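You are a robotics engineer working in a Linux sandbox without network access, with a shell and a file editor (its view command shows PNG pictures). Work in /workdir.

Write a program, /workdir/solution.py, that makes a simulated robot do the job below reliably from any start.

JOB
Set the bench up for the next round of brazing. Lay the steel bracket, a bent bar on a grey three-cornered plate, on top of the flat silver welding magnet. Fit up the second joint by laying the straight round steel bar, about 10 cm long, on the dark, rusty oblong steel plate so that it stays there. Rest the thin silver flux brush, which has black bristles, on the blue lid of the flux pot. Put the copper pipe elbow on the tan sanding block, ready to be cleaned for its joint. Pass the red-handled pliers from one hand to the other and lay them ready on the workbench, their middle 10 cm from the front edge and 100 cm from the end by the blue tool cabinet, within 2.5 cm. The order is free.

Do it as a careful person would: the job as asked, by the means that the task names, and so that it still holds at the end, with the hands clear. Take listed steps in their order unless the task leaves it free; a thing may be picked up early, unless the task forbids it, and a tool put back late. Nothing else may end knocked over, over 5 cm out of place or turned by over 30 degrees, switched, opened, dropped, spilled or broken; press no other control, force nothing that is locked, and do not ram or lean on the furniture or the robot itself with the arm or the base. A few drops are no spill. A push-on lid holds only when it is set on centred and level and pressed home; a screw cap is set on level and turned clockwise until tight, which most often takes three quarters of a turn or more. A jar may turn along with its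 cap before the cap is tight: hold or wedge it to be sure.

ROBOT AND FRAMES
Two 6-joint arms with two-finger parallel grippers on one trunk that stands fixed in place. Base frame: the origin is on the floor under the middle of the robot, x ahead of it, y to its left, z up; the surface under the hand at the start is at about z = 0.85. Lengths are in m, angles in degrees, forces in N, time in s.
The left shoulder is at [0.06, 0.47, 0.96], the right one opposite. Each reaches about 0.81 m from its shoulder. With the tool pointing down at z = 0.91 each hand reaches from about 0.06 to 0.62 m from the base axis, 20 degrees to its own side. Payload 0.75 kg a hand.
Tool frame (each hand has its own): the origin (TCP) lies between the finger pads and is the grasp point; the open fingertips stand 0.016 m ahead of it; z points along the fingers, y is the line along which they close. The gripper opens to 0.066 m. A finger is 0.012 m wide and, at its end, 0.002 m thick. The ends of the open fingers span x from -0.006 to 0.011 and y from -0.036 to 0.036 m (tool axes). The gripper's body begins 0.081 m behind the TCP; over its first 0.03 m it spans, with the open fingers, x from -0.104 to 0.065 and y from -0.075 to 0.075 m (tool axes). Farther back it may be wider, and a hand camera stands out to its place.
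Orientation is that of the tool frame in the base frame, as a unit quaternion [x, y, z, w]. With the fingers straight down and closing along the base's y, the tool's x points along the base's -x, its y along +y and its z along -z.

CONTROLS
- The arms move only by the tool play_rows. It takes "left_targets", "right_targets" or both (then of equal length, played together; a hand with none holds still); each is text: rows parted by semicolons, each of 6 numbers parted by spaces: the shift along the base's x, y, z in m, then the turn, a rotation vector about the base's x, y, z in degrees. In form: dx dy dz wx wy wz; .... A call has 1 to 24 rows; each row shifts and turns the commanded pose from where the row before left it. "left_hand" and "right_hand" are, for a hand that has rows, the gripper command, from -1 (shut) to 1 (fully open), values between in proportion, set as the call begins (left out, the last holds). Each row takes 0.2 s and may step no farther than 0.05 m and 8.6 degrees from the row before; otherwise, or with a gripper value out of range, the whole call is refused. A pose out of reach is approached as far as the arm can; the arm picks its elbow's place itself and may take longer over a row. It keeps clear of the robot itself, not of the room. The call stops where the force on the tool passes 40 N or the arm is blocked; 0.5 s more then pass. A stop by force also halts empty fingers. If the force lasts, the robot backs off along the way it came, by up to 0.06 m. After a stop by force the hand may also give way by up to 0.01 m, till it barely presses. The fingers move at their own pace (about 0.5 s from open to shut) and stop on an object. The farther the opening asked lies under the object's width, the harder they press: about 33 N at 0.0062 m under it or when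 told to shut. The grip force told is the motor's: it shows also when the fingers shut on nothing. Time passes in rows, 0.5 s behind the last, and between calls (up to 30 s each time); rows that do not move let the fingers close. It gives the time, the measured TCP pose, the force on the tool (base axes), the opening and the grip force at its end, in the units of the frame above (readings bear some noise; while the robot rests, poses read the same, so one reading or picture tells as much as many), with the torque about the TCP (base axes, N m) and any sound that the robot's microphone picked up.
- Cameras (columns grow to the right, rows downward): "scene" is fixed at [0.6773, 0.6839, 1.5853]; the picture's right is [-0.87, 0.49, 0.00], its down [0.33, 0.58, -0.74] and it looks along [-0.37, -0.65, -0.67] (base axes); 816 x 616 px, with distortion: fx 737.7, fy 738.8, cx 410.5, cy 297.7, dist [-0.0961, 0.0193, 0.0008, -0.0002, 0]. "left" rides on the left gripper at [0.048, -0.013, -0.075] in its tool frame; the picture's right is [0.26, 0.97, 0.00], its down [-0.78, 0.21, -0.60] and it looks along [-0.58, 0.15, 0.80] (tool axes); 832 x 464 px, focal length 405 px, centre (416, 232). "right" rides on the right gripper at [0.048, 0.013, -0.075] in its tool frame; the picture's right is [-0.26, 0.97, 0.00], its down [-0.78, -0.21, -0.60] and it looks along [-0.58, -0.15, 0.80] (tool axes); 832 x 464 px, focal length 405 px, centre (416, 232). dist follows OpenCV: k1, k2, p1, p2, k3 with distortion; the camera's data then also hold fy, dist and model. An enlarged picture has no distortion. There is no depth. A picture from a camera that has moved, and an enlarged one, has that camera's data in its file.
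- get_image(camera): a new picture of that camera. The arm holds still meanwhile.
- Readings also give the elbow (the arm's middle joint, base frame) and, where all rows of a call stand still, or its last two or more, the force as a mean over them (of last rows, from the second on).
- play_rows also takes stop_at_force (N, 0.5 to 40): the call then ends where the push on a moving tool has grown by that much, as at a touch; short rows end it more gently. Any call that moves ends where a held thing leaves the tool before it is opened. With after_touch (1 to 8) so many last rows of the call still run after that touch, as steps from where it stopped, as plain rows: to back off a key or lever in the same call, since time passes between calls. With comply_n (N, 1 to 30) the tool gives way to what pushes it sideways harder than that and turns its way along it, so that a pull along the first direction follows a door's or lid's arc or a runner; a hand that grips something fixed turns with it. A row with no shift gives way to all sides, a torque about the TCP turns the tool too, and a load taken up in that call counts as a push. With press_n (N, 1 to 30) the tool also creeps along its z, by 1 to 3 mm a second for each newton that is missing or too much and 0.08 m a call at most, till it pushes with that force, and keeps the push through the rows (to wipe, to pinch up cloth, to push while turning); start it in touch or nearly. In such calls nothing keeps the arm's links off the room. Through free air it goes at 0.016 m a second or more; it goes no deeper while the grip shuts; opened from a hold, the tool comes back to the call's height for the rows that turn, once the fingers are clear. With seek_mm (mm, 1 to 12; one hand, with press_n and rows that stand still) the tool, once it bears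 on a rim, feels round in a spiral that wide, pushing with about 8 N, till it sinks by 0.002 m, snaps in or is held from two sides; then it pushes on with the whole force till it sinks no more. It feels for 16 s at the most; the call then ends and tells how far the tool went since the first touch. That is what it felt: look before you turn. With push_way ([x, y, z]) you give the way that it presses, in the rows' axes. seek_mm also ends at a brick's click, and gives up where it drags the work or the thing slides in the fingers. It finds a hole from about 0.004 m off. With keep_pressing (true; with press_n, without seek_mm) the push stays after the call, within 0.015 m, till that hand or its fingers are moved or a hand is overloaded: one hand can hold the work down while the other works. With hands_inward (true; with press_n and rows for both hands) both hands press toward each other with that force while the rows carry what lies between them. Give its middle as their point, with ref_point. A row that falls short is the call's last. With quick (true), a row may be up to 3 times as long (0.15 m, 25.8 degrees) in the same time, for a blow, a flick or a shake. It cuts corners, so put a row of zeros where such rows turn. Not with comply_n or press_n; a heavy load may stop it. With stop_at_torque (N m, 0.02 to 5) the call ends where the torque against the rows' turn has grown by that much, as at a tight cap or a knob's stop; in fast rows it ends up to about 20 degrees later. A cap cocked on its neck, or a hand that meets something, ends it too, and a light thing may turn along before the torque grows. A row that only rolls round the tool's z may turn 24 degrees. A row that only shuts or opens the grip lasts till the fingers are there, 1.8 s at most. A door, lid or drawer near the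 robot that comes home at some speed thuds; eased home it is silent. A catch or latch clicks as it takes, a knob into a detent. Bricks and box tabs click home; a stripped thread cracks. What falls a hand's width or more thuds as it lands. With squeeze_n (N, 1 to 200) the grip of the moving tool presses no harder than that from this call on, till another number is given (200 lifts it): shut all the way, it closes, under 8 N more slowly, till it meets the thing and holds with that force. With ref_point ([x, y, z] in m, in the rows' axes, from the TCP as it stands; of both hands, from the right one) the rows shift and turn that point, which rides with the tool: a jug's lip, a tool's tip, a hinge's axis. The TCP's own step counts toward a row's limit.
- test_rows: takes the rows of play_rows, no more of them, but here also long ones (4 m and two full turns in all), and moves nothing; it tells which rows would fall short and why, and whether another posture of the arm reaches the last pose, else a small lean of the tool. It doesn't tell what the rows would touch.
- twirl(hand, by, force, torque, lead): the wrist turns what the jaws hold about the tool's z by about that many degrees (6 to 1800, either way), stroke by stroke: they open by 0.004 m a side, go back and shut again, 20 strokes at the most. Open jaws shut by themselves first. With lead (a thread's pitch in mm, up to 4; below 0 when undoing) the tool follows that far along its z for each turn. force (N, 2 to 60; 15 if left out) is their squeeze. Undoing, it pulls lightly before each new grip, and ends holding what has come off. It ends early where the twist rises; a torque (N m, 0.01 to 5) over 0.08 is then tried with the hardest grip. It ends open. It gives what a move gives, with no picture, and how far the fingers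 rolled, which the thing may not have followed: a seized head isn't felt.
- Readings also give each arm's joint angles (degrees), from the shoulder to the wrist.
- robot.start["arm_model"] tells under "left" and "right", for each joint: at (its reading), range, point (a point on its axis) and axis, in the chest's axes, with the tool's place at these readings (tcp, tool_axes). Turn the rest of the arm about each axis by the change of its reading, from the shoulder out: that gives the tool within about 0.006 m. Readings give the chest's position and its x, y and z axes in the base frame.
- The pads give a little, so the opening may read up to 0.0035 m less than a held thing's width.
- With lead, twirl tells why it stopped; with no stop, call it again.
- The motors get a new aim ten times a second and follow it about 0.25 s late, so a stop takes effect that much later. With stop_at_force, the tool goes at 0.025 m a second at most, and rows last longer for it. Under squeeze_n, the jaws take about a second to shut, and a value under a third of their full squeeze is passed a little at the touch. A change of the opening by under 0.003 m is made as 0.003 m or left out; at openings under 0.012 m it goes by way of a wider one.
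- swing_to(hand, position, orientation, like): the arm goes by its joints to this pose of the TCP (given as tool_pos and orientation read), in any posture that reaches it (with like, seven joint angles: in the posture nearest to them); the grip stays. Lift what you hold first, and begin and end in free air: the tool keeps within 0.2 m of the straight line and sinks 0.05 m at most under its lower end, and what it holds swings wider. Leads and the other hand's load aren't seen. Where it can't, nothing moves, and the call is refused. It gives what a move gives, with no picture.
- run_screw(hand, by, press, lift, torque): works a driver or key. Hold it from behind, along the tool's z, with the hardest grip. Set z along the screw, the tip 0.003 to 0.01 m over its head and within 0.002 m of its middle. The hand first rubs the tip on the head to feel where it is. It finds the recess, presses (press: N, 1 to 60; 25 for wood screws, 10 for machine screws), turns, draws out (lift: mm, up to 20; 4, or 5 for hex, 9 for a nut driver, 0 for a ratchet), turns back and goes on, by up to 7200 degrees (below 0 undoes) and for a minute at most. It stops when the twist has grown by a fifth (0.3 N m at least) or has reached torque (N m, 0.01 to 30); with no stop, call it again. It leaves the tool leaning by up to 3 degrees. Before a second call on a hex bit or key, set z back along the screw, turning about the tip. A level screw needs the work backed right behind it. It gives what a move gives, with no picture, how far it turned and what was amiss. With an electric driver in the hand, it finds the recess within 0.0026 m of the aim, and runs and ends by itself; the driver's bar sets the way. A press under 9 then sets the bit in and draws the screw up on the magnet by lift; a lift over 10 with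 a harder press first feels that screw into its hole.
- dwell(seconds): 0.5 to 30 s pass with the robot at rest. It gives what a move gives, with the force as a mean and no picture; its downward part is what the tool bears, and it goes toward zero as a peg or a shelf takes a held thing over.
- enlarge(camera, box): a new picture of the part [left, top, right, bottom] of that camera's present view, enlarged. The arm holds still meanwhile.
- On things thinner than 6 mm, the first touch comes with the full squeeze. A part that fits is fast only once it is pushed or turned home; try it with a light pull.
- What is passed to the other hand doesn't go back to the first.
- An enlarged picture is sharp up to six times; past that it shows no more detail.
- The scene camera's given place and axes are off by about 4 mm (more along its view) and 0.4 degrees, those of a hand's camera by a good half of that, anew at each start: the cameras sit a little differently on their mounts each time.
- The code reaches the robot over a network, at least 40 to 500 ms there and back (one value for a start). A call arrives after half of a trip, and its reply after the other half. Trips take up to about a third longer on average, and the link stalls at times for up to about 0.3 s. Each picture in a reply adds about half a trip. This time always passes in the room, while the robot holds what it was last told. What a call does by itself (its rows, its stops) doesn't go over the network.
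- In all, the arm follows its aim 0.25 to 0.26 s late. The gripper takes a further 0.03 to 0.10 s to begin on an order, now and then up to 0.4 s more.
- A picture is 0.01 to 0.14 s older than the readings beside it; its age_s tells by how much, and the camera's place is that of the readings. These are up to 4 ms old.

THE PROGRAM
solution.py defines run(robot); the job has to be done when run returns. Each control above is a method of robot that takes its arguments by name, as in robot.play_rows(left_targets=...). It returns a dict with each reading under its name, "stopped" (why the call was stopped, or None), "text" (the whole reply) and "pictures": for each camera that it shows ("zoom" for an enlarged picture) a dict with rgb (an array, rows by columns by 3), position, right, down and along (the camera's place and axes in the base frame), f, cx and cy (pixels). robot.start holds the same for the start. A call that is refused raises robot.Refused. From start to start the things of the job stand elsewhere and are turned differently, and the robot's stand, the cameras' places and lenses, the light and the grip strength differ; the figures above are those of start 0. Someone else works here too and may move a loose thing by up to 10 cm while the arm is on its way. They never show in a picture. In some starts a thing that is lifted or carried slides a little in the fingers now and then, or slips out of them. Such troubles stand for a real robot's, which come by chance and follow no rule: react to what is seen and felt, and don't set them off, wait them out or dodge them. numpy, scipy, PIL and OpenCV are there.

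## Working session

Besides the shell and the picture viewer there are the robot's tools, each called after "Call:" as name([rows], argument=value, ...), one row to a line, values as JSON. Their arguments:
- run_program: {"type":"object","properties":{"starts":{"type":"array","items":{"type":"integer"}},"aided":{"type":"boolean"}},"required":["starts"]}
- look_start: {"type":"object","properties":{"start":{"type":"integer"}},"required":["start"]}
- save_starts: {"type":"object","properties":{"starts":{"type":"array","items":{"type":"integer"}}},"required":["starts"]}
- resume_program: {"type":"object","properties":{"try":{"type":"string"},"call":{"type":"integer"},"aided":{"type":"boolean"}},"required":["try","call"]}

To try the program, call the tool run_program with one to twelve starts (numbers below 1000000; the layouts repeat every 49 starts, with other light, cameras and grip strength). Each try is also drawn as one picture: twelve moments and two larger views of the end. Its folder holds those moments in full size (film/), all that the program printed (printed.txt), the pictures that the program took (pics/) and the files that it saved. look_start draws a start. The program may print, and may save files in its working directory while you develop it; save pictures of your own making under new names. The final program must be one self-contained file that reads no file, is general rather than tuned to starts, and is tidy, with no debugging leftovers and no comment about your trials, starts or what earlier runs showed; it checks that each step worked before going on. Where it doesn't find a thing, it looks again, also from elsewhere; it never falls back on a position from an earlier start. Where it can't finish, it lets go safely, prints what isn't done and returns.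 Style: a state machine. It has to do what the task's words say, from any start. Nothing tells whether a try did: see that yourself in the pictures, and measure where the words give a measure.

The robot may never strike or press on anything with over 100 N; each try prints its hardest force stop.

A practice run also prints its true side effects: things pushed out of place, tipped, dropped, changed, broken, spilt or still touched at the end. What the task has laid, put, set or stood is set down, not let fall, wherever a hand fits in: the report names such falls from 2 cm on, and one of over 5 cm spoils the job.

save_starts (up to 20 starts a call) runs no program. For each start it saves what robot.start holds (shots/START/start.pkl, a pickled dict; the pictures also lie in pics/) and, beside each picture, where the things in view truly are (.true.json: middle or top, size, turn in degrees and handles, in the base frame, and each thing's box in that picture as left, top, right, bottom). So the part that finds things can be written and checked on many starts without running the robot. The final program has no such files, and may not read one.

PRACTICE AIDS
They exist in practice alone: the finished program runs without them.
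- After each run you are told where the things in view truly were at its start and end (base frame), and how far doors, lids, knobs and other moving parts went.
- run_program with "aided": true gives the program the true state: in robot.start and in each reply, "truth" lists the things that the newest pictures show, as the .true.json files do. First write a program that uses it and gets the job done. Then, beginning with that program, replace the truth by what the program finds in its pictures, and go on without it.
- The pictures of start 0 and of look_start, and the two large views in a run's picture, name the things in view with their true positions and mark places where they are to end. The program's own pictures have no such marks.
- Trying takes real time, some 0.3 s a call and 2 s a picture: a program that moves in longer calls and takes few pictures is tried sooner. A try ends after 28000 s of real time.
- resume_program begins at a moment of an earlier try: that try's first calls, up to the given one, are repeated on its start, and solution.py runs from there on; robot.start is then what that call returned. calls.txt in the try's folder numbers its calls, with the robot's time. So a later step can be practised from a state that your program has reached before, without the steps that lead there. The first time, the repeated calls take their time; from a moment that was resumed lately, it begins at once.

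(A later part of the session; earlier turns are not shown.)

View /workdir/view/m153.png

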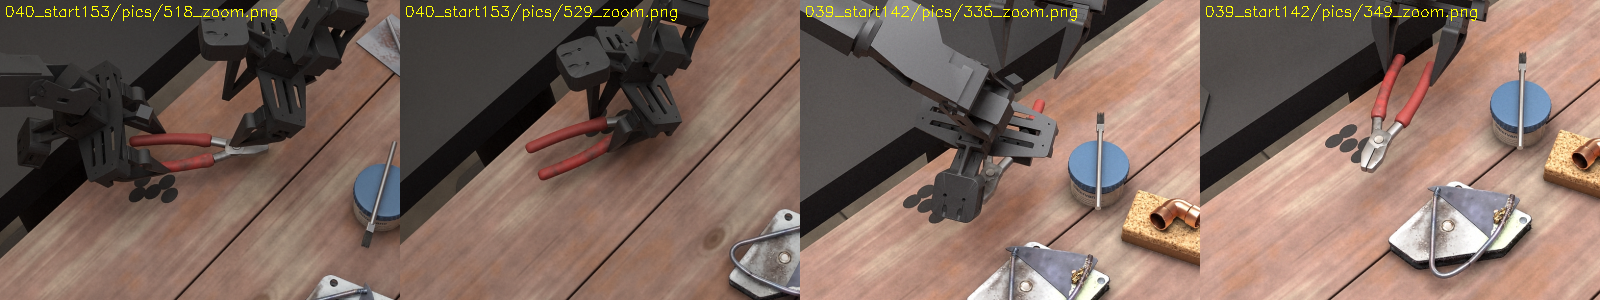

